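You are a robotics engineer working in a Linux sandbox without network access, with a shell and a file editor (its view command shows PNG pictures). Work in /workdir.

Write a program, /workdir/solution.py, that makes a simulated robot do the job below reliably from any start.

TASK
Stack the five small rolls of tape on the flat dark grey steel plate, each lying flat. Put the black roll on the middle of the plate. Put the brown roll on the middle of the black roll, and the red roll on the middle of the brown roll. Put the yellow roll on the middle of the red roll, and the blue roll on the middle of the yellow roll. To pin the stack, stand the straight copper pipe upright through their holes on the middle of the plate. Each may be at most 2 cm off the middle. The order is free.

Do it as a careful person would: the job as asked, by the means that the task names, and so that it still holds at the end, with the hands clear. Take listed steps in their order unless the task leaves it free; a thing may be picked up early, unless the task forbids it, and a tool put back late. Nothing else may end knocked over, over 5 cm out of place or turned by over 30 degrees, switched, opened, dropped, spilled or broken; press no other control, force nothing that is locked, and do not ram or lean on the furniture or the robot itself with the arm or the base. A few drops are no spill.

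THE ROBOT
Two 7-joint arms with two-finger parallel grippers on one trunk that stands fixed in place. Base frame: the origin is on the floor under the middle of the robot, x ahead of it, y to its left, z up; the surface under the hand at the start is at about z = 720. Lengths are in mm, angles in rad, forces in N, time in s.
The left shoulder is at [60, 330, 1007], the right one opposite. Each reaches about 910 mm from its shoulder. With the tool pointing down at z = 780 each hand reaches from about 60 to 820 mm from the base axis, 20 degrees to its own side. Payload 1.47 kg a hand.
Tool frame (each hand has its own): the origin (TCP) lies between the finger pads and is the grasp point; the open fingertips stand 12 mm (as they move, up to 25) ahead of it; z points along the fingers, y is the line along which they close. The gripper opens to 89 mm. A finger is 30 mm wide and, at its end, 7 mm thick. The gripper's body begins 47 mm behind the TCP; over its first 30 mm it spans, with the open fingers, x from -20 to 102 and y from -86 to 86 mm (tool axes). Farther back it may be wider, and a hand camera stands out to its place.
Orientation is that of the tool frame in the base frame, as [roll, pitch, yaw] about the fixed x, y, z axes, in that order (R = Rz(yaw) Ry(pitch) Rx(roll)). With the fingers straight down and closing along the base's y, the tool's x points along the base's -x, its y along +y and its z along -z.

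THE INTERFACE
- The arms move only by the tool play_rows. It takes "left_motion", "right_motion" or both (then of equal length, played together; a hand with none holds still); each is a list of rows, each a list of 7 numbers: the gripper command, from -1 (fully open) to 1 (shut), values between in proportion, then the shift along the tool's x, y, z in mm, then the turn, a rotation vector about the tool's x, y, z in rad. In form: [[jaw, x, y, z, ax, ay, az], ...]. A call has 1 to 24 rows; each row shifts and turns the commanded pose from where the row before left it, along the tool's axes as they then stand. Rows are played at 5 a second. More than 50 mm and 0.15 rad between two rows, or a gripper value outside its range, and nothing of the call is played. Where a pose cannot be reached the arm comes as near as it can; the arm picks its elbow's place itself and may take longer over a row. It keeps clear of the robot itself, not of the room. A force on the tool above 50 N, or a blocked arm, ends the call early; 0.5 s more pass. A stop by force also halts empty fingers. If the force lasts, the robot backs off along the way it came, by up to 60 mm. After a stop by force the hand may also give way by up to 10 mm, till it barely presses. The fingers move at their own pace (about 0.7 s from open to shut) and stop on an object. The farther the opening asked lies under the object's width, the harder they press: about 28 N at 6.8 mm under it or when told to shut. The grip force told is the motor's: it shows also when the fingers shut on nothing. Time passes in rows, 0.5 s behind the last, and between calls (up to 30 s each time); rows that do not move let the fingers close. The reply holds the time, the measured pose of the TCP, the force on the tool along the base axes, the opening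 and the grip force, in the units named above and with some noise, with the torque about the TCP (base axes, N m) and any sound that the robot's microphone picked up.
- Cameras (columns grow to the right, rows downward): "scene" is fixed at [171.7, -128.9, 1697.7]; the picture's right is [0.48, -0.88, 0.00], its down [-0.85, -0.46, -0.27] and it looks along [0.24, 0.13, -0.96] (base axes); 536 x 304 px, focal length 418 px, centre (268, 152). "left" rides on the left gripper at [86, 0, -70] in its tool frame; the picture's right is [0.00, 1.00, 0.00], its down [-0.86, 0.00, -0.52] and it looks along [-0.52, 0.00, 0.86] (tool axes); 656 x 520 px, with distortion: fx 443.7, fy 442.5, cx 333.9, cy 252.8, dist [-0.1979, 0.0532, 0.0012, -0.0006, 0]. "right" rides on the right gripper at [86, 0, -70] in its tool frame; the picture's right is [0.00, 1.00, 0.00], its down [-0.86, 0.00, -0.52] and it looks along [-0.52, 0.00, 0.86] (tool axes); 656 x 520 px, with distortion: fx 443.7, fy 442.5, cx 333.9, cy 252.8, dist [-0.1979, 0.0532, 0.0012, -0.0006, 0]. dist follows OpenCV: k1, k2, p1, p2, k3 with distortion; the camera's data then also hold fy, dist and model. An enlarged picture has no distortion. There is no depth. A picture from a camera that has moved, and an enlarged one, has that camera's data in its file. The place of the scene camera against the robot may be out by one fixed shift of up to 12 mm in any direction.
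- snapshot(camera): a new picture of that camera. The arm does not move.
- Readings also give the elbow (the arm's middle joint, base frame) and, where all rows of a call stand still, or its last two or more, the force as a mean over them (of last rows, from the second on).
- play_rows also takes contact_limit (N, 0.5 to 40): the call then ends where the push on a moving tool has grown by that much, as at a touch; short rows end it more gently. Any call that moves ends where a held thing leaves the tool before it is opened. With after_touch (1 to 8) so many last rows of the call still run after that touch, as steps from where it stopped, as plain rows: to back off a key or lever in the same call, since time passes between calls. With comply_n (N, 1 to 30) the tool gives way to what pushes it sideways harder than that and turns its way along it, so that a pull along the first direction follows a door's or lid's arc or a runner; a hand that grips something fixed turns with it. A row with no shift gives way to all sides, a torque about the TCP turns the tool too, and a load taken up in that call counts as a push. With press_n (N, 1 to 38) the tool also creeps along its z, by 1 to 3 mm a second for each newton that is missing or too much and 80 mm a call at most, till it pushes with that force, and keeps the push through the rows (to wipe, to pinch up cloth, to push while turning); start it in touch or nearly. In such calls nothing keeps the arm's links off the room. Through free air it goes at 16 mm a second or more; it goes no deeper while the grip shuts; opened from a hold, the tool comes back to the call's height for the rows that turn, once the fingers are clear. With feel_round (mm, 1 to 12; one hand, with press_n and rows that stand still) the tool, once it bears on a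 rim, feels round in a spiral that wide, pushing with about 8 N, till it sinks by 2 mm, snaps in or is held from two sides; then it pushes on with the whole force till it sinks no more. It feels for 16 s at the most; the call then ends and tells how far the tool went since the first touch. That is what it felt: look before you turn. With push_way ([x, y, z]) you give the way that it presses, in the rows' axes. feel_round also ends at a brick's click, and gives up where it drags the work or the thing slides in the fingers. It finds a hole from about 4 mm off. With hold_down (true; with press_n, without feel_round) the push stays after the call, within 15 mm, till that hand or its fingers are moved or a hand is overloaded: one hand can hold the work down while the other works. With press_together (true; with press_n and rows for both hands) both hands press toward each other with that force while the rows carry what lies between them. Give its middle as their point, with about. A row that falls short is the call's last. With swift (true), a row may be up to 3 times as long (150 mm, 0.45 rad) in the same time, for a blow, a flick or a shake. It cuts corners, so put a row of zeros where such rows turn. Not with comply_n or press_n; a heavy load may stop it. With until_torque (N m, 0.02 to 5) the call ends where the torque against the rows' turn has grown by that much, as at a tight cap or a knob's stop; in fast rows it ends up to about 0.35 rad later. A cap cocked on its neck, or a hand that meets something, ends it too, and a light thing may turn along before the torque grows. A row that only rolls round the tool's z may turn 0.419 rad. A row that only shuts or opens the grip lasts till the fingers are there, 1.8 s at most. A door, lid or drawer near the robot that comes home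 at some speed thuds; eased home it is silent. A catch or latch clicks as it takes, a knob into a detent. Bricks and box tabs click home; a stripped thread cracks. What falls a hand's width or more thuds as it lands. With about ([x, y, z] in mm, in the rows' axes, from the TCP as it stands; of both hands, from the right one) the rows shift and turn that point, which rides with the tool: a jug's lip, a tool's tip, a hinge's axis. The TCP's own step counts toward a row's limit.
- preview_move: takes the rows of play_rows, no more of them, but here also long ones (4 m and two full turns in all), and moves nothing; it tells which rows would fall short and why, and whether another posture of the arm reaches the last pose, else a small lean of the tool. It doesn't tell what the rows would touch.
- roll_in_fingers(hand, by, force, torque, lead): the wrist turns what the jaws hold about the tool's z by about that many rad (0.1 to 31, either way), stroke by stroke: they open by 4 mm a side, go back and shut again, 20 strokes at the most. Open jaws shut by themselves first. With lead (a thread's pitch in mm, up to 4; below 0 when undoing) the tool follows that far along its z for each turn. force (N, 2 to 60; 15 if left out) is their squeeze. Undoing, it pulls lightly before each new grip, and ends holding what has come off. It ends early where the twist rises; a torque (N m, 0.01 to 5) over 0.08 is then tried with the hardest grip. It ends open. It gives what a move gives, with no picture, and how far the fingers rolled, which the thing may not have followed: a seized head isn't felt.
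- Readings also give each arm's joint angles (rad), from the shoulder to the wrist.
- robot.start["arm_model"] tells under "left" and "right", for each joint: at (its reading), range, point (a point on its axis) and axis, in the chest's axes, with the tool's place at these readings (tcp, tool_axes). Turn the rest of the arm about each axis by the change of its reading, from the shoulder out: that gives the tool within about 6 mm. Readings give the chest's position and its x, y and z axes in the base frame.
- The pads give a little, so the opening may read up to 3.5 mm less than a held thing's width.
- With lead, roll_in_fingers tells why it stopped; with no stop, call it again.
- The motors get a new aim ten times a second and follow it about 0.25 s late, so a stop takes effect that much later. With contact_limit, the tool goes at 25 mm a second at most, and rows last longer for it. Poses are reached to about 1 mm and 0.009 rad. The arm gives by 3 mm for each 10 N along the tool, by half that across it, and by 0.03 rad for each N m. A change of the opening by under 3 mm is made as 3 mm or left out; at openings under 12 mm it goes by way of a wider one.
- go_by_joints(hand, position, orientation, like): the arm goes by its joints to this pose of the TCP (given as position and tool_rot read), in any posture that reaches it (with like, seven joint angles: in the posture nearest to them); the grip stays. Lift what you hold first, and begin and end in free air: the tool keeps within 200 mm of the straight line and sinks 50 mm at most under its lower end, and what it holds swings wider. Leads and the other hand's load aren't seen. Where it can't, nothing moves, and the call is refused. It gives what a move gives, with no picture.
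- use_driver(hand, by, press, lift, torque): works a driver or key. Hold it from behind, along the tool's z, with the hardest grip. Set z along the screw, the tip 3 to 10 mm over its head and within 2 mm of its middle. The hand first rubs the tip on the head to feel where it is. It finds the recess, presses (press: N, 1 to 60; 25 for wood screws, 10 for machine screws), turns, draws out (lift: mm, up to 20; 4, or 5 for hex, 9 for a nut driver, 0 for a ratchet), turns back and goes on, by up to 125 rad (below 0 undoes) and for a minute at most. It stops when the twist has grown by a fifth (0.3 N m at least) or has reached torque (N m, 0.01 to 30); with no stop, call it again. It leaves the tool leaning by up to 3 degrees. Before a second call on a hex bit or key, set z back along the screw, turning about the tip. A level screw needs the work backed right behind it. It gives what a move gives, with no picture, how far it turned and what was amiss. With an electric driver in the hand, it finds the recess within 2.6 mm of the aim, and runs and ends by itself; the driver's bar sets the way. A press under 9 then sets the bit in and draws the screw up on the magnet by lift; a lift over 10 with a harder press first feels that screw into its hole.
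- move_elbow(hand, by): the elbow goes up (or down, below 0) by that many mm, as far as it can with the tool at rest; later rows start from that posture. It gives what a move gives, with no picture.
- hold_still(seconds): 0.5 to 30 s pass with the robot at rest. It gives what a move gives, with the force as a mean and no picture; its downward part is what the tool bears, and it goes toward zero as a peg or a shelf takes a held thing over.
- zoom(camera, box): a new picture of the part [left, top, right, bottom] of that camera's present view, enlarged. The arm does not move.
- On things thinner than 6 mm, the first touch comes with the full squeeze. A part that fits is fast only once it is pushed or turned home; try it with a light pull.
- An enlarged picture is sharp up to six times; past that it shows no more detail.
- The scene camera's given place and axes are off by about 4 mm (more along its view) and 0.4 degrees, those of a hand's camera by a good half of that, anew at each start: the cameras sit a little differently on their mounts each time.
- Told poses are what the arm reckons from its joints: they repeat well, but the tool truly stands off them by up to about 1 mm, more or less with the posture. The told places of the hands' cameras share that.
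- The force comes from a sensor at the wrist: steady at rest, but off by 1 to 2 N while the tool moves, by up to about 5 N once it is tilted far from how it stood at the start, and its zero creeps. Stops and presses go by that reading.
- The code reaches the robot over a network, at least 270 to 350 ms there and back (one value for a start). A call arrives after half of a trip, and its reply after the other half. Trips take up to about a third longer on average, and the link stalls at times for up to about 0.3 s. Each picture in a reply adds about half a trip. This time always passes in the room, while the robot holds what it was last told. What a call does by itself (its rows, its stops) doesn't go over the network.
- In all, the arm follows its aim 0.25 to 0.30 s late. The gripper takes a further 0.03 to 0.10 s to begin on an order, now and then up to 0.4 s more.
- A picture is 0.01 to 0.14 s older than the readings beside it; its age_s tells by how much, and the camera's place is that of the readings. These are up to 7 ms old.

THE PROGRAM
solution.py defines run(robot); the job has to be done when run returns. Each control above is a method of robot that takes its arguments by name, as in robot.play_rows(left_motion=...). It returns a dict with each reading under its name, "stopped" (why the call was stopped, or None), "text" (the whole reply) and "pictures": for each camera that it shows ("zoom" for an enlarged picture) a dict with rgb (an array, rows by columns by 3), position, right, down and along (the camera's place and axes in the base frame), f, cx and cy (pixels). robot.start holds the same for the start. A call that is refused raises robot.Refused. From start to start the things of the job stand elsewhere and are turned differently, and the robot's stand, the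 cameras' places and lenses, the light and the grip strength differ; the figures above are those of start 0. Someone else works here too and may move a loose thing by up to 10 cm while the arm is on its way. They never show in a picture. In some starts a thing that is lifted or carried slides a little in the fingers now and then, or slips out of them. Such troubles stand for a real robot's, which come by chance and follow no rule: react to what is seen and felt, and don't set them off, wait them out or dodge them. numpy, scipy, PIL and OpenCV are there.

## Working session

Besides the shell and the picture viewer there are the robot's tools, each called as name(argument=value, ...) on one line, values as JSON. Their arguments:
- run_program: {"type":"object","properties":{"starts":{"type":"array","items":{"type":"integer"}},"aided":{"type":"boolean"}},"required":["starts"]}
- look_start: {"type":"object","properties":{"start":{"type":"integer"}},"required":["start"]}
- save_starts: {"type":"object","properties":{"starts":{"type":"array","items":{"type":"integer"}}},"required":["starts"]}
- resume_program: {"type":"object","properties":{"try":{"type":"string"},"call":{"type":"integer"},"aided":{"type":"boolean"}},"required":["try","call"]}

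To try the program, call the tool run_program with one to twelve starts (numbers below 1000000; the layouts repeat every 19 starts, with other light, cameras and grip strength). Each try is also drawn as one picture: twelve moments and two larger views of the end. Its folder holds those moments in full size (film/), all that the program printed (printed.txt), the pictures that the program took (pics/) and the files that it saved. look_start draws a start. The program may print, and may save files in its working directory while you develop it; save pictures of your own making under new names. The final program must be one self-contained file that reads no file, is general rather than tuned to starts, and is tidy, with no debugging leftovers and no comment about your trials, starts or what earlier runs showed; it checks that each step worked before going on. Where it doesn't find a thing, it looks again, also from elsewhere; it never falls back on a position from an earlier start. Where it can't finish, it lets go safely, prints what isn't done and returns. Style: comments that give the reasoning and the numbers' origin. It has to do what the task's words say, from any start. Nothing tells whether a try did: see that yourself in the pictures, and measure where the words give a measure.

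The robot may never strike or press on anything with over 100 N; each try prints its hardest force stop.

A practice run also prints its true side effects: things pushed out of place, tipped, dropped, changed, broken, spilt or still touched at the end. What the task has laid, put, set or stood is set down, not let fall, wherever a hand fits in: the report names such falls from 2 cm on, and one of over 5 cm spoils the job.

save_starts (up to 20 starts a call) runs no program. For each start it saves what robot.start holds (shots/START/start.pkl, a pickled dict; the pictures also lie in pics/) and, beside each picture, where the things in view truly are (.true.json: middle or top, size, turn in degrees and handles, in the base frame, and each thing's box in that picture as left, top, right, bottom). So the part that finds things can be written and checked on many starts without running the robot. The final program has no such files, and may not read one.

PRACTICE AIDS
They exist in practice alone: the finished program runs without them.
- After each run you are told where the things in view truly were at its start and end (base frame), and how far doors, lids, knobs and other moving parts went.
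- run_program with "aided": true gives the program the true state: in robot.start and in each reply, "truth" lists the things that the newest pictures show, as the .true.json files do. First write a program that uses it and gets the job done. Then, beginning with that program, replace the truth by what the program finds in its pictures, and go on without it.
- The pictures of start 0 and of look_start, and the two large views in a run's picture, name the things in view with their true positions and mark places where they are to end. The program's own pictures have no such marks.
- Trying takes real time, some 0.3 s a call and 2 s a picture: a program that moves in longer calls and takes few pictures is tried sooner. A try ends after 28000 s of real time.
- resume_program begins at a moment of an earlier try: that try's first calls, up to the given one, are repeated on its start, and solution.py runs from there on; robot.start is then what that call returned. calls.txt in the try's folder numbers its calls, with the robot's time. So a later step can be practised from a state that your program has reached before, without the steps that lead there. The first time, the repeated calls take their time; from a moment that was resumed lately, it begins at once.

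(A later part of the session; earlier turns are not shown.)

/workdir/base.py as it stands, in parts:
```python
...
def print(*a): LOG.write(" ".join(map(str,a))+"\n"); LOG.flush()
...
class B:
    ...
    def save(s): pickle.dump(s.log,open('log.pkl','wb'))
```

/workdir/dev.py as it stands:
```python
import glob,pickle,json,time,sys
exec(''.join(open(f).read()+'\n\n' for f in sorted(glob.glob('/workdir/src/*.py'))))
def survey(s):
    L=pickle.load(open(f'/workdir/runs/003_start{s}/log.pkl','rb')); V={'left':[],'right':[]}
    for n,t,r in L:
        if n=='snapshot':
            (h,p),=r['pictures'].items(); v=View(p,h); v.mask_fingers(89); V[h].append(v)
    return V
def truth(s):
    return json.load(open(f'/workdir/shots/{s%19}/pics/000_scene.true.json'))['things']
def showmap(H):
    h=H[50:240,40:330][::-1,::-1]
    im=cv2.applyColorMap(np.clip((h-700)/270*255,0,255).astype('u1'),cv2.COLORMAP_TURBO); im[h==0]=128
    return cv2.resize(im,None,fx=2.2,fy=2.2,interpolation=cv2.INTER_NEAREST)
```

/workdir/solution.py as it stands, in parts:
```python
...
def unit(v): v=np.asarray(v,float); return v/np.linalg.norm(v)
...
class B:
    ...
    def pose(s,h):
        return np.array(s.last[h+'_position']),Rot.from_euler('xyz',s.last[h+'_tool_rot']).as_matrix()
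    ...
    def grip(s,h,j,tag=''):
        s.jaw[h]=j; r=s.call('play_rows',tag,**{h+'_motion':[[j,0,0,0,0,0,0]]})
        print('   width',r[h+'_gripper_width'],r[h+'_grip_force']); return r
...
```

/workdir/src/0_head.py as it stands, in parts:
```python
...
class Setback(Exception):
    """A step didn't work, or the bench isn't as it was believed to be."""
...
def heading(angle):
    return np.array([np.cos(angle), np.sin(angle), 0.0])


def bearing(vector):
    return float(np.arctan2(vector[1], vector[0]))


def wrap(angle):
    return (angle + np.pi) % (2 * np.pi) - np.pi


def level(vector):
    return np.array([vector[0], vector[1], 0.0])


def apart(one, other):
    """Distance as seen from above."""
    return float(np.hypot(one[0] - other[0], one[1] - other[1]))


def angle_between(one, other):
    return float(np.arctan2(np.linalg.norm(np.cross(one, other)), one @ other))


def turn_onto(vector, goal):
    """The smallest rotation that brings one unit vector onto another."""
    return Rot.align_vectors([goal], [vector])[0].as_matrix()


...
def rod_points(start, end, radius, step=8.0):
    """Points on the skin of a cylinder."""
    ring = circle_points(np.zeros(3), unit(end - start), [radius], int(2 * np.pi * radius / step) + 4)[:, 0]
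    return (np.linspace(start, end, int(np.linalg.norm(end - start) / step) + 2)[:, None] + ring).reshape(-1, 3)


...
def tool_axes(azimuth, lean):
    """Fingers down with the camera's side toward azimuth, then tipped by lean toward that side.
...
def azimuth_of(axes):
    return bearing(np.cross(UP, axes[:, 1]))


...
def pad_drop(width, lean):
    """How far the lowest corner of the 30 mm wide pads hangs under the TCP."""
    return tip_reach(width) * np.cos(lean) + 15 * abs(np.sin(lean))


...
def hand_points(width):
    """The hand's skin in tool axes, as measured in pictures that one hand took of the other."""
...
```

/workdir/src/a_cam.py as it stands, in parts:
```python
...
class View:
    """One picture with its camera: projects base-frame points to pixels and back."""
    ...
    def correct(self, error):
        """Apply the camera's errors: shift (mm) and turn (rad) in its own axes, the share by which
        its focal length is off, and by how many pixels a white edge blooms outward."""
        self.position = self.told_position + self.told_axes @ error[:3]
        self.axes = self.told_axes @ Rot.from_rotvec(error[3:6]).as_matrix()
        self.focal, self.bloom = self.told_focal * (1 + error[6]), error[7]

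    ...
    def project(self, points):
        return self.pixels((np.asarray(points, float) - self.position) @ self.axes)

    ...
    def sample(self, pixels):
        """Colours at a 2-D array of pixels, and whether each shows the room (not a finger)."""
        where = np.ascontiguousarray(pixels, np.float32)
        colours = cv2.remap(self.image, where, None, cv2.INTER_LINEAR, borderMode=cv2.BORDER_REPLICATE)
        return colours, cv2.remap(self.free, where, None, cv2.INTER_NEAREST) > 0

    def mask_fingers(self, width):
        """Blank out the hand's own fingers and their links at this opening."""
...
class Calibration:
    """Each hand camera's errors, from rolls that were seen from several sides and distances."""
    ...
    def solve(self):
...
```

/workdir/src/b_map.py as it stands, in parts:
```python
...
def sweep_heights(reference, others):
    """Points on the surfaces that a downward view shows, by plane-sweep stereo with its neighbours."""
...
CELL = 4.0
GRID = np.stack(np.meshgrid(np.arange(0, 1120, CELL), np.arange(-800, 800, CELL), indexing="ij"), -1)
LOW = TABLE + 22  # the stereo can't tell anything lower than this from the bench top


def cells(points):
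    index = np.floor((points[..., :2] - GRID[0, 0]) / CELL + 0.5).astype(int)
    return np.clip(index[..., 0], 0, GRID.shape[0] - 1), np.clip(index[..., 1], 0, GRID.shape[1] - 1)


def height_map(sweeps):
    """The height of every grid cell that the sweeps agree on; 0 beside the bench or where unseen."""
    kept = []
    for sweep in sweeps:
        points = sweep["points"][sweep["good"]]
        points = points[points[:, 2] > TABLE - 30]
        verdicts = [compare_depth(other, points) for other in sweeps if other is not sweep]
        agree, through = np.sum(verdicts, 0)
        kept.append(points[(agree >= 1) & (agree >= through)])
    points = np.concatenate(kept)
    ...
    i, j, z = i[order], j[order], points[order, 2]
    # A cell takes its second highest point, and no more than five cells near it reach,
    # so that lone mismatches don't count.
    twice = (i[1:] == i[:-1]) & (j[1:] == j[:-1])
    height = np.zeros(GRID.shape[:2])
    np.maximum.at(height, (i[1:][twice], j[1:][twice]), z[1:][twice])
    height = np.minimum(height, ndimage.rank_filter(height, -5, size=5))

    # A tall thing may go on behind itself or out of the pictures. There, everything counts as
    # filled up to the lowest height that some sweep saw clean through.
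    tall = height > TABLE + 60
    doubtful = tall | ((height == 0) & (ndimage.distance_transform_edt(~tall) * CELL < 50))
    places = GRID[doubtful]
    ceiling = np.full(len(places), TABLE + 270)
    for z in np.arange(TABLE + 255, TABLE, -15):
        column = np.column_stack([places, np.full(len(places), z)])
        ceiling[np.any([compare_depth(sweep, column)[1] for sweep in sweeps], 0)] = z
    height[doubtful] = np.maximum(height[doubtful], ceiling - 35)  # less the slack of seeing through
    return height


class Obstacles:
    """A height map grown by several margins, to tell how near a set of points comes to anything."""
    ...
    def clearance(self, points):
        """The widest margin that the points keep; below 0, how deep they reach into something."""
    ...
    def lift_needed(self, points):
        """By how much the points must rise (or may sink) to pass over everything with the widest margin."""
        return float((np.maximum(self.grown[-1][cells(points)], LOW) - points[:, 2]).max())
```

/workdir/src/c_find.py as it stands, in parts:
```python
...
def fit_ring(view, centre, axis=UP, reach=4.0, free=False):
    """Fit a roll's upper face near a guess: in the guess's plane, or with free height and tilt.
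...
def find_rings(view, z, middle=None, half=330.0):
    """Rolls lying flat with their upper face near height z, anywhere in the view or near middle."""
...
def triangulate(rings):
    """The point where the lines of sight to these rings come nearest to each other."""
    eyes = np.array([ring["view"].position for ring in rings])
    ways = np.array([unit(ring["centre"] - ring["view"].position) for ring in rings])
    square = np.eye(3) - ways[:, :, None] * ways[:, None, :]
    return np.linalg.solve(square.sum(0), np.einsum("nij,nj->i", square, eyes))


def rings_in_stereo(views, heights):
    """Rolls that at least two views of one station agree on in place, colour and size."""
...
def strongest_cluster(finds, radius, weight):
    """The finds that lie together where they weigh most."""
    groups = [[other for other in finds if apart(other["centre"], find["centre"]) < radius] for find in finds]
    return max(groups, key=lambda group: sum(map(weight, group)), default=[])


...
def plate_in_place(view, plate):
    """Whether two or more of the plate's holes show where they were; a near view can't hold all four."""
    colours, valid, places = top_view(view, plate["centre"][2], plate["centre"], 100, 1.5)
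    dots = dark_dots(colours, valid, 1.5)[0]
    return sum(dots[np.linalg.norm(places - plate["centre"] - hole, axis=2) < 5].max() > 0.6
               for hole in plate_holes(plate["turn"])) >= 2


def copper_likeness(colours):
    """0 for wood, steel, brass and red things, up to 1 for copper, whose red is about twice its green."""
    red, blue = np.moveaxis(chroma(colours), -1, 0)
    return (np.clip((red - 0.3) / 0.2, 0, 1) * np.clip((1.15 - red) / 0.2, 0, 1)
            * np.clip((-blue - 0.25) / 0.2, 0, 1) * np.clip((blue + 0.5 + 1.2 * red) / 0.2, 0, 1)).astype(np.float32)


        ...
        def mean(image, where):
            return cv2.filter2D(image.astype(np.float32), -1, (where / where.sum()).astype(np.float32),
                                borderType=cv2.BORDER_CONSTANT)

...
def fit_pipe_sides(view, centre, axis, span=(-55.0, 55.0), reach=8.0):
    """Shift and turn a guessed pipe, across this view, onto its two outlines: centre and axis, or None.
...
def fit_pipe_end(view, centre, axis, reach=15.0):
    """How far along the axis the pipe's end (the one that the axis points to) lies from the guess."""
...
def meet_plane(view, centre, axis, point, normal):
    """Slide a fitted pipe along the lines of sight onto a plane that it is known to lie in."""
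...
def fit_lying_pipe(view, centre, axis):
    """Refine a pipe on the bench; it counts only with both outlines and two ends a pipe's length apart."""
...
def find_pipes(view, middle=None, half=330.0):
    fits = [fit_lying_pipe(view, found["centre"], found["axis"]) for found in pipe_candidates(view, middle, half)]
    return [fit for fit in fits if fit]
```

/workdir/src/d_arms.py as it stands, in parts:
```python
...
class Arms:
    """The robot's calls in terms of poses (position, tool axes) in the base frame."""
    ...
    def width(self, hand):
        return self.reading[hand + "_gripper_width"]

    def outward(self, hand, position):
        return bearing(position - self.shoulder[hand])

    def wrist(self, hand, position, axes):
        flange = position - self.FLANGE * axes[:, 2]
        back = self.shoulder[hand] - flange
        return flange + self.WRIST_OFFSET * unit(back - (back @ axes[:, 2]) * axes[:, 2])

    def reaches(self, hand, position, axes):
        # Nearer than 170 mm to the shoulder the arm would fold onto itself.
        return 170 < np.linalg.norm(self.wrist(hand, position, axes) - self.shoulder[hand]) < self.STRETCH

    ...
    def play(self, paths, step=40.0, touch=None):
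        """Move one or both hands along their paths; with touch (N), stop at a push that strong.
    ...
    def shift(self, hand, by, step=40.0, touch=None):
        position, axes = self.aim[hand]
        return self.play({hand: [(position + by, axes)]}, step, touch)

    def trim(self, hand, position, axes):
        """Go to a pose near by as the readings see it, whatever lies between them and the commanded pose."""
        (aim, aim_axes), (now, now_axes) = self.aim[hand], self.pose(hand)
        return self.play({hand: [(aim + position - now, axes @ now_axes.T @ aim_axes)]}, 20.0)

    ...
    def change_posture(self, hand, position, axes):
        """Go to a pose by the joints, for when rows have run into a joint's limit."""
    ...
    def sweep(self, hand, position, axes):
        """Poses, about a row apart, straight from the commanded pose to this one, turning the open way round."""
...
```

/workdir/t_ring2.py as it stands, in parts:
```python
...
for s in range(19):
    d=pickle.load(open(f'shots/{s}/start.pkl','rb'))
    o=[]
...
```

```bash
cd /workdir && cat > t_map.py <<'EOF'
exec(open('dev.py').read())
ims=[]
for s in map(int,sys.argv[1:]):
    V=survey(s); cal=Calibration()
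    for h in HANDS:
        for k in range(0,12,3):
            for f in rings_in_stereo(V[h][k:k+3],[738.]):
                for r in f['rings']: cal.add(r,f['colour'],738.)
    cal.solve()
    for h in HANDS:
        for v in V[h]: v.correct(cal.error[h])
    t0=time.time()
    sw=[sweep_heights(V[h][k],V[h][k+1:k+3]) for h in HANDS for k in range(0,12,3)]
    t1=time.time(); H=height_map(sw); t2=time.time(); Obstacles(H); print(s,t1-t0,t2-t1,time.time()-t2)
    np.save(f'pics/H{s}.npy',H)
    H=H.copy(); H[(H>0)&(H<=LOW)]=700.1
    ims.append(showmap(H))
cv2.imwrite('pics/maps.png',np.vstack([np.hstack(ims[:2]),np.hstack(ims[2:4])]))
EOF
python3 t_map.py 9 10 17 12
```

```text
9 5.988120794296265 0.2233726978302002 0.014571428298950195
10 6.022531986236572 0.21519255638122559 0.014347076416015625
17 6.187975645065308 0.20759081840515137 0.013881921768188477
12 6.075416088104248 0.23738980293273926 0.014286279678344727
```

View /workdir/pics/maps.png

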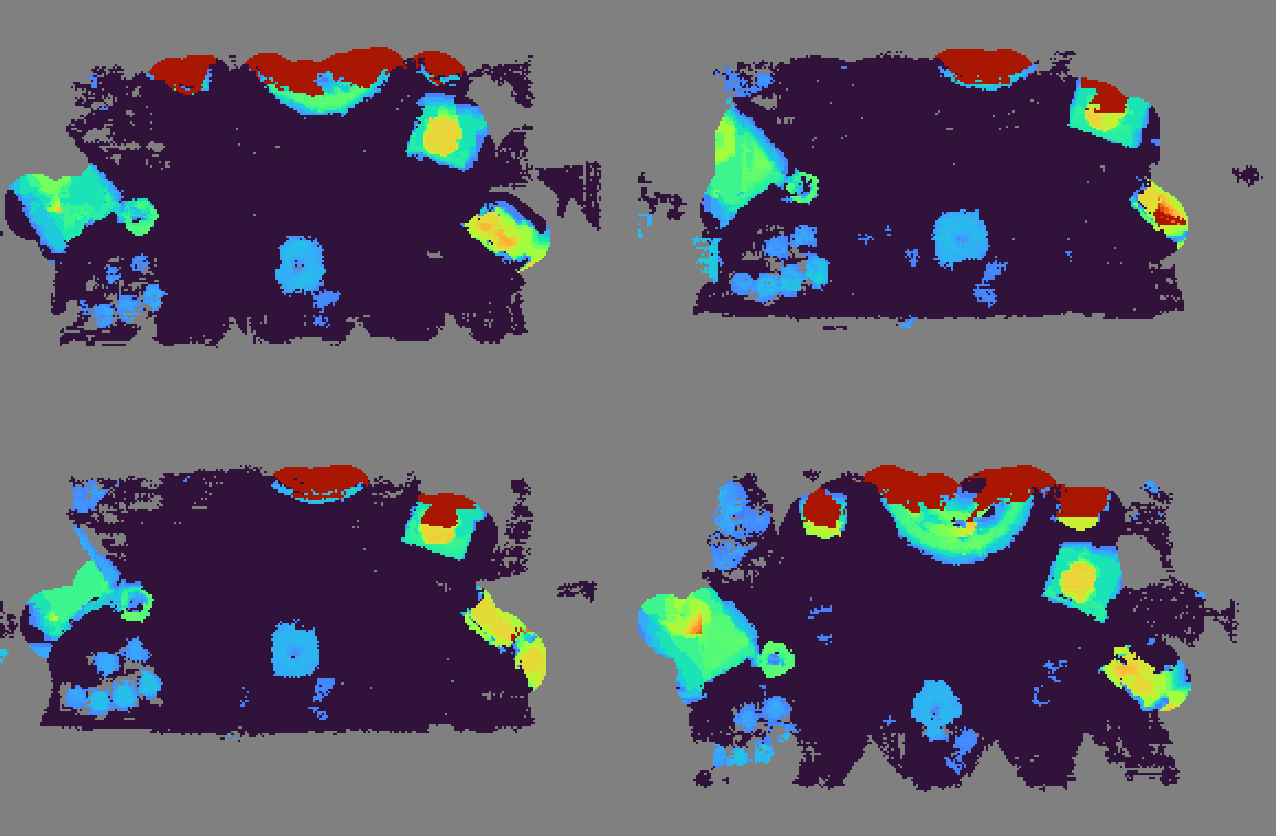

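```bash
cd /workdir && python3 - <<'EOF'
p='src/b_map.py'; s=open(p).read()
old=s[s.index("    # A tall thing may go on behind itself"):s.index("    places = GRID[doubtful]")]
new='''    # A tall thing may go on behind itself, and anything may stand where the sweeps found nothing.
    # There, everything counts as filled up to the lowest height that some sweep saw clean through.
    doubtful = (height > TABLE + 60) | ((height == 0) & (GRID[..., 0] > OWN_SPACE))
'''
s=s.replace(old,new)
s=s.replace("LOW = TABLE + 22  # the stereo can't tell anything lower than this from the bench top\n","LOW = TABLE + 22  # the stereo can't tell anything lower than this from the bench top\nOWN_SPACE = 340.0  # up to this x the arms themselves stand, so what isn't seen there is air\n")
s=s.replace('"""The height of every grid cell that the sweeps agree on; 0 beside the bench or where unseen."""','"""The height of the clutter in every grid cell; 0 where there is none."""')
s=s.replace("    return height\n\n\nclass Obstacles","    return np.where(height > LOW, height, 0)\n\n\nclass Obstacles")
open(p,'w').write(s)
EOF
sed -i 's/H=H.copy(); H\[(H>0)&(H<=LOW)\]=700.1/H=np.maximum(H,700.1)/' t_map.py; python3 t_map.py 9 10 17 12; python3 - <<'EOF'
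import pickle,numpy as np
s=pickle.load(open('/workdir/shots/0/start.pkl','rb'))
for h in ('left','right'):
    m=s['arm_model'][h]; print(h,{k:np.round(np.array(v,float),2).tolist() for k,v in m.items()})
EOF
```

```text
9 6.128703355789185 0.39034247398376465 0.014406204223632812
10 6.3665337562561035 0.3836681842803955 0.014041662216186523
17 6.237265110015869 0.3826756477355957 0.01419210433959961
12 5.59555721282959 0.39028406143188477 0.013874530792236328
left {'at': [0.02, 0.21, 0.29, 1.87, -0.07, 1.07, -2.8], 'range': [[-3.05, 3.05], [-2.02, 2.06], [-3.05, 3.05], [-0.05, 3.16], [-3.05, 3.05], [-1.66, 3.11], [-3.05, 3.05]], 'point': [[60.0, 330.0, 0.0], [60.0, 330.0, 0.0], [121.9, 328.9, 286.4], [170.7, 312.8, 275.8], [490.5, 205.7, 177.9], [490.5, 205.7, 177.9], [562.2, 180.4, 81.0]], 'axis': [[0.0, 0.0, -1.0], [0.02, 1.0, 0.0], [-0.21, 0.0, -0.98], [0.3, 0.95, -0.06], [-0.83, 0.29, 0.48], [0.33, 0.94, -0.0], [-0.0, 0.0, 1.0]], 'slides': [0.0, 0.0, 0.0, 0.0, 0.0, 0.0, 0.0], 'tcp': [562.3, 180.3, -68.8], 'tool_axes': [[-1.0, 0.0, -0.0], [0.0, 1.0, -0.0], [0.0, -0.0, -1.0]]}
right {'at': [1.19, -0.59, -1.01, 2.14, -0.5, 1.38, -2.76], 'range': [[-3.05, 3.05], [-2.02, 2.06], [-3.05, 3.05], [-0.05, 3.16], [-3.05, 3.05], [-1.66, 3.11], [-3.05, 3.05]], 'point': [[60.0, -330.0, 0.0], [60.0, -330.0, 0.0], [-0.9, -482.5, 242.7], [49.0, -477.5, 258.3], [387.4, -383.8, 258.3], [387.4, -383.8, 258.3], [458.1, -355.8, 161.3]], 'axis': [[0.0, 0.0, 1.0], [-0.93, 0.37, 0.0], [-0.21, -0.52, 0.83], [-0.23, 0.85, 0.47], [0.91, 0.36, -0.19], [-0.37, 0.93, 0.0], [-0.0, 0.0, -1.0]], 'slides': [0.0, 0.0, 0.0, 0.0, 0.0, 0.0, 0.0], 'tcp': [458.1, -355.8, 11.5], 'tool_axes': [[-1.0, 0.0, 0.0], [0.0, 1.0, 0.0], [-0.0, 0.0, -1.0]]}
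```

View /workdir/pics/maps.png

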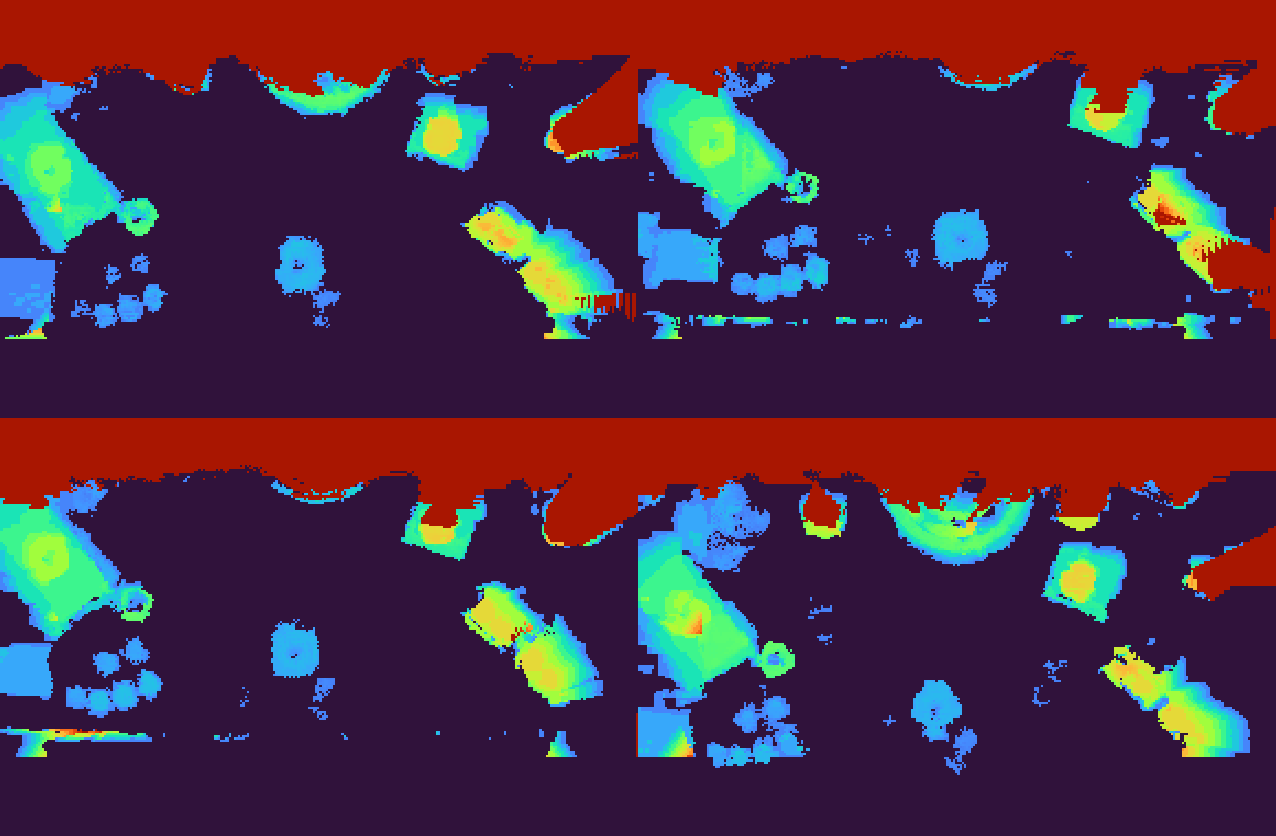

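```bash
cd /workdir && python3 - <<'EOF'
p='src/b_map.py'; s=open(p).read()
old=s[s.index("    height[doubtful] = np.maximum(height[doubtful], ceiling - 35)"):s.index("    return np.where(height > LOW")]
new='''    filled = height.copy()
    filled[doubtful] = np.maximum(height[doubtful], ceiling - 35)  # less the slack of seeing through
    # Slivers of doubt, as along the bench's edge, are too thin to hide a thing.
    height = np.maximum(height, ndimage.grey_opening(filled, size=7))
'''
s=s.replace(old,new)
open(p,'w').write(s)
p='src/b_map.py'; s=open(p).read()
s=s.replace("return float((np.maximum(self.grown[-1][cells(points)], LOW) - points[:, 2]).max())","return float((np.maximum(self.grown[-1][cells(points)], LOW + 15) - points[:, 2]).max())")
open(p,'w').write(s)
EOF
cat >> src/c_find.py <<'EOF'


def pipe_stands_out(view, top):
    """Whether copper shows on the last 30 mm over a full stack's hole, where only the pipe can put it."""
    points = rod_points(top + 12 * UP, top + 26 * UP, 5.0, 3.0)
    colours, valid = view.sample(view.project(points)[None])
    return bool(valid.all() and copper_likeness(colours).mean() > 0.3)
EOF
cat > src/e_bench.py <<'EOF'
# --------------------------------------------------------------------------- what is known of the bench

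def seat(count):
    """The height of the stack's top when it holds so many rolls."""
    return TABLE + PLATE_HEIGHT + count * ROLL_HEIGHT


def near_rod(start, end, radius):
    """The grid cells within a radius of a line, seen from above."""
    way, offset = (end - start)[:2], GRID - start[:2]
    share = np.clip(offset @ way / max(way @ way, 1e-6), 0, 1)
    return np.linalg.norm(offset - share[..., None] * way, axis=2) < radius


class Bench:
    """The places of the things, how far the job has got, and the clutter round them."""

    def __init__(self):
        self.calibration = Calibration()
        self.clutter = np.zeros(GRID.shape[:2])
        self.plate = self.pipe = None
        self.rolls = {}  # colour: the middle of that roll's upper face
        self.moves = dict.fromkeys(ORDER, 0)  # how often each roll may have changed its place
        self.stacked = 0  # so many rolls, in their order, lie on the plate
        self.offsets = {}  # colour: how far a stacked roll lies off the stack's axis
        self.pinned = False

    def note(self, ring):
        """Take a close sight of a roll as its place, and learn the camera's errors from it."""
        colour = ring["colour"]
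        if colour not in self.rolls or apart(ring["centre"], self.rolls[colour]) > 3:
            self.moves[colour] += 1
        self.rolls[colour] = ring["centre"]
        if self.lies_flat(ring["centre"]) and abs(ring["excess"]) < 0.6:
            self.calibration.add(ring, f"{colour} {self.moves[colour]}", ring["centre"][2])
            self.calibration.solve()

    @staticmethod
    def lies_flat(top):
        return top[2] in [TABLE + ROLL_HEIGHT] + [seat(count) for count in range(1, 6)]

    def take_stock(self, stations, untouched):
        """Work everything out anew from a survey: three views from each station."""
        # One search plane finds rolls within 20 mm of it; before any work all are on the bench top.
        planes = [TABLE + ROLL_HEIGHT] if untouched else [TABLE + 22, TABLE + 57, TABLE + 92]
        finds = [find for views in stations for find in rings_in_stereo(views, planes)]
        groups = {colour: strongest_cluster([find for find in finds if find["colour"] == colour], 15,
                                            lambda find: len(find["rings"])) for colour in ORDER}
        for colour, group in groups.items():
            self.moves[colour] += 1
            # A focal length that is 1.5 % off puts the bench top 6 mm too high or too low.
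            if group and abs(np.median([find["centre"][2] for find in group]) - TABLE - ROLL_HEIGHT) < 8:
                for ring in (ring for find in group for ring in find["rings"]):
                    self.calibration.add(ring, f"{colour} {self.moves[colour]}", TABLE + ROLL_HEIGHT)
        self.calibration.solve()
        views = [view for views in stations for view in views]
        for view in views:
            view.correct(self.calibration.error[view.hand])

        # A find with all four holes weighs several times as much as one with three.
        plates = strongest_cluster([plate for plate in map(find_plate, views) if plate], 8, lambda p: p["score"] - 2.6)
        if plates and max(plate["score"] for plate in plates) > 3.2:
            self.plate = dict(max(plates, key=lambda plate: plate["score"]),
                              centre=np.median([plate["centre"] for plate in plates], 0))
        elif not (self.plate and any(plate_in_place(view, self.plate) for view in views)):
            self.plate = None
        self.rolls = {colour: self.place_of(group) for colour, group in groups.items() if group}
        self.count_stack()
        self.pinned = self.stacked == 5 and sum(pipe_stands_out(view, self.rolls[ORDER[-1]]) for view in views) > 3
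        pipes = strongest_cluster([pipe for views in stations for view in views[:2] for pipe in find_pipes(view)],
                                  8, lambda pipe: 1)
        self.pipe = min(pipes, key=lambda one: sum(apart(one["centre"], p["centre"]) for p in pipes), default=None)

        self.clutter = height_map([sweep_heights(views[0], views[1:]) for views in stations])
        for area, height in self.shapes(8.0).values():  # the things of the job move, so they're kept apart
            self.clutter[area & (self.clutter < height + 25)] = 0

    def place_of(self, group):
        """A roll's place from all its sights, at the height of a roll lying flat if it is near one."""
        guess = np.median([find["centre"] for find in group], 0)
        rings = [fit_ring(ring["view"], guess, reach=7.0) for find in group for ring in find["rings"]]
        rings = [ring for ring in rings if ring]
        if len(rings) < 2:
            return guess
        centre = triangulate(rings)
        heights = [TABLE + ROLL_HEIGHT]
        if self.plate and apart(centre, self.plate["centre"]) < 90:
            heights += [seat(count) for count in range(1, 6)]
        nearest = min(heights, key=lambda z: abs(z - centre[2]))
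        return np.append(centre[:2], nearest if abs(nearest - centre[2]) < 4 else centre[2])

    def count_stack(self):
        """How many rolls are in place. Only the top one shows; those under it are the ones seen nowhere else."""
        before, self.stacked = self.stacked, 0
        if not self.plate:
            return
        middle = self.plate["centre"]
        pile = {colour: top for colour, top in self.rolls.items() if apart(top, middle) < ROLL_RADIUS + 15}
        highest = max((top[2] for top in pile.values()), default=0)
        for count, colour in enumerate(ORDER):
            hidden = colour not in self.rolls and count < before and highest > seat(count + 1) + 9
            if hidden:
                self.rolls[colour] = np.append((middle + self.offsets[colour])[:2], seat(count + 1))
            # A roll that wasn't measured after it was set down is set down again.
            elif not (count < before and colour in pile and pile[colour][2] == seat(count + 1)
                      and apart(pile[colour], middle) < 8):
                return
            self.stacked += 1

    def shapes(self, margin=0.0):
        """The grid cells that each thing of the job covers, and its height."""
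        shapes = {colour: (near_rod(top, top, ROLL_RADIUS + margin), top[2]) for colour, top in self.rolls.items()}
        if self.plate:
            turn, offset = self.plate["turn"], GRID - self.plate["centre"][:2]
            local = offset @ np.array([heading(turn), heading(turn + np.pi / 2)])[:, :2].T
            shapes["plate"] = (np.abs(local) < PLATE_SIZE / 2 + margin).all(2), seat(0)
        if self.pinned:
            top = self.rolls[ORDER[-1]]
            shapes["pipe"] = near_rod(top, top, PIPE_RADIUS + margin), seat(0) + PIPE_LENGTH
        elif self.pipe:
            centre, half = self.pipe["centre"], self.pipe["axis"] * PIPE_LENGTH / 2
            shapes["pipe"] = near_rod(centre - half, centre + half, PIPE_RADIUS + margin), TABLE + 2 * PIPE_RADIUS
        return shapes

    def obstacles(self, *but):
        height = self.clutter.copy()
        for name, (area, top) in self.shapes().items():
            if name not in but:
                height[area] = np.maximum(height[area], top)
        return Obstacles(height)

    def stack_parts(self):
        return ("plate",) + ORDER[:self.stacked]

    def stack_top(self):
        """The point on the stack's axis where the next thing goes."""
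        if self.stacked == 0:
            return self.plate["centre"]
        colour = ORDER[self.stacked - 1]
        return self.rolls[colour] - self.offsets[colour]

    def free_spot(self, near):
        """The nearest place on the bench top with room for a roll and for the fingers round it."""
        taken = self.obstacles().grown[0] > 0
        # The bench is known to be there where the plate is, and a hand's width nearer.
        taken |= GRID[..., 0] < self.plate["centre"][0] - 170
        places = GRID[ndimage.distance_transform_edt(~taken) * CELL > ROLL_RADIUS + 35]
        if not len(places):
            raise Setback("there is no free spot on the bench")
        return np.append(places[np.linalg.norm(places - near[:2], axis=1).argmin()], TABLE)
EOF
cat > src/f_job.py <<'EOF'
# ------------------------------------------------------------------------------------------- the job

# Survey stations: the camera's x and y, and the tool's azimuth in degrees. Each hand covers its half
# of the bench; the two azimuths let the calibration tell a shifted camera from a shifted roll.
STATIONS = {"right": ((420, -350, -40), (660, -380, -40), (660, -130, 40), (420, -120, 40)),
            "left": ((420, 50, -40), (660, 30, -40), (660, 270, 40), (420, 280, 40))}
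STATION_SHIFTS = ((0, 0), (35, 60), (-35, -60))  # a repeated survey looks from elsewhere
STEREO_STEPS = ((0, 0), (43, 25), (43, -25))  # a station's three views, ahead and aside: 50 mm apart
SURVEY_HEIGHT = 1130.0  # of the camera; the fingers then pass 60 mm over a spray can
PARK_HEIGHT = 1040.0
LOOK_RISE = 45.0  # the last look at a thing is taken this far over its grasp
SURVEYS = 7


def roll_grasp(top, azimuth, lean):
    """The pose that holds a roll with this upper face, the pads ending 2 mm over what it lies on."""
    return top + UP * (2 + pad_drop(2 * ROLL_RADIUS, lean) - ROLL_HEIGHT), tool_axes(azimuth, lean)


def over_seat(position, axes):
    """A pose behind and above a roll's place, from which the camera sees that place past the held roll."""
    return position - 55 * heading(azimuth_of(axes)) + LOOK_RISE * UP, axes


def pipe_grasp(pipe, way, lean):
    """The pose that takes the lying pipe by one end; way leads from that end to the other.

    A quarter turn about the closing line then stands the pipe up. Only its last 30 mm stay over the
    stack, so the pads may cover 27.5 of them."""
    upright = lean - np.copysign(np.pi / 2, lean)
    position = pipe["centre"] - way * (PIPE_LENGTH / 2 + pad_drop(2 * PIPE_RADIUS, upright) - 27.5)
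    position[2] = TABLE + 1.5 + pad_drop(2 * PIPE_RADIUS, lean)
    return position, tool_axes(bearing(way * np.sign(lean)), lean), upright


def beside_hole(position, axes, side):
    """A pose from which the hand that holds the pipe sees the hole past it."""
    return position - 90 * unit(level(axes[:, 2])) + 50 * side * axes[:, 1], axes


def other(hand):
    return HANDS[1 - HANDS.index(hand)]


class Job:
    def __init__(self, robot):
        self.robot, self.arms, self.bench = robot, Arms(robot), Bench()
        self.held = None  # the hand, the thing's name and width, its skin in tool axes, and where it came from
        self.misses = []  # hands and poses that met something or were out of reach

    # -- looking

    def look(self, hand):
        view = View(self.robot.snapshot(camera=hand)["pictures"][hand], hand)
        view.correct(self.bench.calibration.error[hand])
        view.mask_fingers(self.arms.width(hand))
        return view

    def survey(self, number):
        self.rise()
        stations = []
        for index in range(4):
            views = {hand: [] for hand in HANDS}
            for ahead, aside in STEREO_STEPS:
                paths = {}
                for hand in HANDS:
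                    x, y, degrees = STATIONS[hand][index]
                    axes = tool_axes(np.radians(degrees), LOOK_DOWN)
                    eye = (np.append(np.add((x, y), STATION_SHIFTS[number % 3]), SURVEY_HEIGHT)
                           + ahead * heading(np.radians(degrees)) + aside * axes[:, 1])
                    paths[hand] = self.arms.sweep(hand, eye - axes @ CAMERA_AT, axes)
                if not self.arms.play(paths):
                    for hand, path in paths.items():
                        self.arms.change_posture(hand, *path[-1])
                for hand in HANDS:
                    views[hand].append(self.look(hand))
            stations += views.values()
        self.bench.take_stock(stations, untouched=number == 0)

    def sight_roll(self, view, colour):
        """The roll of this colour at or near its known place, or None."""
        known = self.bench.rolls[colour]
        rings = [fit_ring(view, known, reach=5.0)]
        if not (rings[0] and rings[0]["colour"] == colour and abs(rings[0]["excess"]) < 1.2):
            rings = find_rings(view, known[2], known, 140.0)
        ring = next((ring for ring in rings if ring["colour"] == colour), None)
        if ring:
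            self.bench.note(ring)
        return ring

    # -- choosing poses

    def rate(self, hand, poses, shape, obstacles):
        """How good these poses are for a hand: room first, then an easy wrist. None if they won't do."""
        arms, worst = self.arms, np.inf
        rest = arms.bones(other(hand), *self.parking(other(hand)))
        for position, axes in poses:
            twist = abs(wrap(azimuth_of(axes) - arms.outward(hand, position)))
            if not arms.reaches(hand, position, axes) or twist > np.radians(152):
                return None
            skin = arms.skin(hand, position, axes, shape)
            room = obstacles.clearance(skin)
            over = position + UP * max(obstacles.lift_needed(skin), LOOK_RISE)
            if room < -8 or not arms.reaches(hand, over, axes) or gap(arms.bones(hand, position, axes), rest) < 150:
                return None
            misses = sum(hand == who and np.linalg.norm(position - where) < 30
                         and Rot.from_matrix(axes.T @ how).magnitude() < 0.4 for who, where, how in self.misses)
            # A stretched arm holds its pose less well, and has nothing in hand for corrections.
            stretch = np.linalg.norm(arms.wrist(hand, position, axes) - arms.shoulder[hand])
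            worst = min(worst, min(room, 15) + 0.2 * room - 2 * twist - max(stretch - 580, 0) / 15 - 25 * misses)
        return worst

    def best_azimuth(self, hand, place, poses_at, shape, obstacles):
        """The best rating, and its azimuth, of the poses that a function gives for each azimuth."""
        azimuths = self.arms.outward(hand, place) + np.radians(np.arange(-150, 151, 10))
        rated = [(self.rate(hand, poses_at(azimuth), shape, obstacles), azimuth) for azimuth in azimuths]
        return max(((score, azimuth) for score, azimuth in rated if score is not None), default=(-np.inf, None))

    def plan_roll(self, colour, place):
        """Hand, lean and the two azimuths for carrying a roll to a place. One lean for both keeps it level."""
        bench, shape = self.bench, hand_points(ROLL_OPENING)
        top, goal = bench.rolls[colour], place + ROLL_HEIGHT * UP
        under = [name for name in bench.stack_parts() if top[2] > seat(0) + 9 and apart(top, bench.plate["centre"]) < 20]
        at_pick, at_place = bench.obstacles(colour, *under), bench.obstacles(colour, *bench.stack_parts())
        plans = []
        for hand, degrees in itertools.product(HANDS, (20, 10, 30, 0, 38)):
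            lean = np.radians(degrees)
            pick, pick_azimuth = self.best_azimuth(hand, top, lambda a: [roll_grasp(top, a, lean)], shape, at_pick)
            put, put_azimuth = self.best_azimuth(
                hand, goal, lambda a: [roll_grasp(goal, a, lean), over_seat(*roll_grasp(goal, a, lean))], shape, at_place)
            # At about 20 degrees the camera has the roll in the middle of its picture.
            score = pick + put - abs(degrees - 20) / 8 - apart(top, self.arms.shoulder[hand]) / 150
            plans.append((score, hand, lean, pick_azimuth, put_azimuth))
        score, *plan = max(plans, key=lambda plan: plan[0])
        if score == -np.inf:
            raise Setback(f"no hand can get at the {colour} roll")
        return *plan, at_pick

    def plan_pipe(self):
        """Hand, end and lean for taking the pipe; azimuth and side for putting it in; the onlooker's pose."""
        bench, shape = self.bench, hand_points(PIPE_OPENING)
        at_pick, at_hole, hole = bench.obstacles("pipe"), bench.obstacles("pipe", *bench.stack_parts()), bench.stack_top()
        plans = []
        # The first lean shares the quarter turn evenly, so that the wrist stays high at both ends.
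        for hand, sign, degrees in itertools.product(HANDS, (1, -1), (50, 35, -25, 20)):
            way = sign * bench.pipe["axis"]
            position, axes, upright = pipe_grasp(bench.pipe, way, np.radians(degrees))
            pick = self.rate(hand, [(position, axes)], shape, at_pick)
            if pick is None:
                continue
            tip = axes.T @ (bench.pipe["centre"] + way * PIPE_LENGTH / 2 - position)
            for twist, side in itertools.product(np.radians(np.arange(-150, 151, 15)), (1, -1)):
                turned = tool_axes(self.arms.outward(hand, hole) + twist, upright)
                over = hole + 30 * UP - turned @ tip
                poses = [(over - UP * (30 + 5 * ROLL_HEIGHT), turned), (over, turned), beside_hole(over, turned, side)]
                put = self.rate(hand, poses, shape, at_hole)
                # Fingers that point back toward the shoulder bend the wrist to its limit.
                facing = unit(level(turned[:, 2])) @ heading(self.arms.outward(hand, hole))
                if put is not None and facing > -0.1:
                    plans.append((pick + put + 8 * facing - abs(degrees - 50) / 8, hand, way, degrees, poses, side))
        for _, hand, way, degrees, poses, side in sorted(plans, key=lambda plan: -plan[0]):
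            onlooker = self.plan_onlooker(other(hand), hole, poses, at_hole)
            if onlooker:
                return hand, way, np.radians(degrees), poses[0][1], side, onlooker, at_pick
        raise Setback("no hand can get at the pipe")

    def plan_onlooker(self, hand, hole, poses, obstacles):
        """A pose that looks at the pipe over the hole along the closing line of the hand that holds it."""
        bones = np.concatenate([self.arms.bones(other(hand), *pose) for pose in poses])
        shape, plans = hand_points(FULL_OPENING), []
        for side, skew, rise, flipped in itertools.product((1, -1), (0, 12, -12, 24, -24), (44, 36, 52), (0, 1)):
            toward = bearing(side * poses[0][1][:, 1]) + np.radians(skew)
            slant = np.radians(90 - rise)
            # From 320 mm away the picture holds the hole and the whole pipe, at 0.7 mm a pixel.
            eye = hole + 50 * UP + 320 * (heading(toward) * np.sin(slant) + UP * np.cos(slant))
            axes = tool_axes(toward + np.pi, LOOK_DOWN + slant) if flipped else tool_axes(toward, LOOK_DOWN - slant)
            position = eye - axes @ CAMERA_AT
            score = self.rate(hand, [(position, axes)], shape, obstacles)
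            if score is not None and gap(self.arms.bones(hand, position, axes), bones) > 150:
                plans.append((score - abs(skew) / 4 - abs(rise - 44) / 8, position, axes))
        return max(plans, key=lambda plan: plan[0])[1:] if plans else None

    # -- moving

    def parking(self, hand):
        return np.array([400.0, self.arms.shoulder[hand][1], PARK_HEIGHT]), tool_axes(0.0, LOOK_DOWN)

    def rise(self):
        """Straight up with both hands, over everything that may stand on the bench."""
        self.arms.play({hand: [(np.append(position[:2], max(position[2], PARK_HEIGHT)), axes)]
                        for hand, (position, axes) in self.arms.aim.items()})

    def park(self, hand):
        position, axes = self.parking(hand)
        if np.linalg.norm(self.arms.aim[hand][0] - position) > 10:
            self.travel(hand, position, axes)

    def travel(self, hand, position, axes):
        """Go up as far as the clutter asks, across, and down; the way down is felt for where room is short."""
        arms, obstacles = self.arms, self.bench.obstacles()
        shape = hand_points(arms.width(hand))
        if self.held and self.held["hand"] == hand:
            shape = np.concatenate([shape, self.held["skin"]])
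        poses = arms.sweep(hand, position, axes)
        need = [at[2] + max(obstacles.lift_needed(arms.skin(hand, at, turn, shape)), 0) for at, turn in poses]
        need = ndimage.maximum_filter1d(need, 3)
        heights = np.minimum(np.maximum.accumulate(need), np.maximum.accumulate(need[::-1])[::-1])
        path = [(np.append(at[:2], z), turn) for (at, turn), z in zip(poses, heights)]
        # The arm lags behind its rows and would cut the two corners, so each gets a row at rest.
        path = path[:1] + path + path[-1:]
        tight = obstacles.clearance(arms.skin(hand, position, axes, shape)) < 15
        arrived = arms.play({hand: path if tight else path + [(position, axes)]})
        self.check_hold()
        if not arrived and not arms.reading["stopped"]:
            arms.shift(hand, UP * max(heights.max() + 50 - arms.aim[hand][0][2], 0))
            arrived = arms.change_posture(hand, np.append(position[:2], heights.max() + 50), axes)
            tight = True
        if arrived and tight:
            arrived = arms.play({hand: [(position, axes)]}, 5.0, touch=7.0)
        self.check_hold()
        if not arrived:
            self.misses.append((hand, position, axes))
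            raise Setback(f"the {hand} hand didn't get to {np.round(position)}: {arms.reading['stopped']}")

    def lower(self, hand, depth, step):
        """Go straight down by depth at most, till something is touched; returns how far is left."""
        floor = self.arms.pose(hand)[0][2] - depth
        self.arms.shift(hand, -depth * UP, step, touch=4.0)  # twice the sensor's error in motion
        return self.arms.pose(hand)[0][2] - floor

    def line_up(self, hand, position, axes):
        """Bring the tool onto a pose near by; one move alone may end 1.5 mm off."""
        for _ in range(3):
            now, now_axes = self.arms.pose(hand)
            if np.linalg.norm(now - position) < 0.6 and Rot.from_matrix(now_axes.T @ axes).magnitude() < 0.008:
                break
            self.arms.trim(hand, position, axes)
        self.check_hold()

    def check_hold(self):
        # The pads give by up to 3.5 mm.
        if self.held and abs(self.arms.width(self.held["hand"]) - self.held["width"] + 1.5) > 4.5:
            raise Setback(f"the {self.held['name']} isn't held as it should be")

    def take(self, hand, name, width, position, axes, skin):
        """Go down round a thing and shut. Returns False, with the hand raised again, if that failed."""
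        arms = self.arms
        self.line_up(hand, np.append(position[:2], arms.pose(hand)[0][2]), axes)
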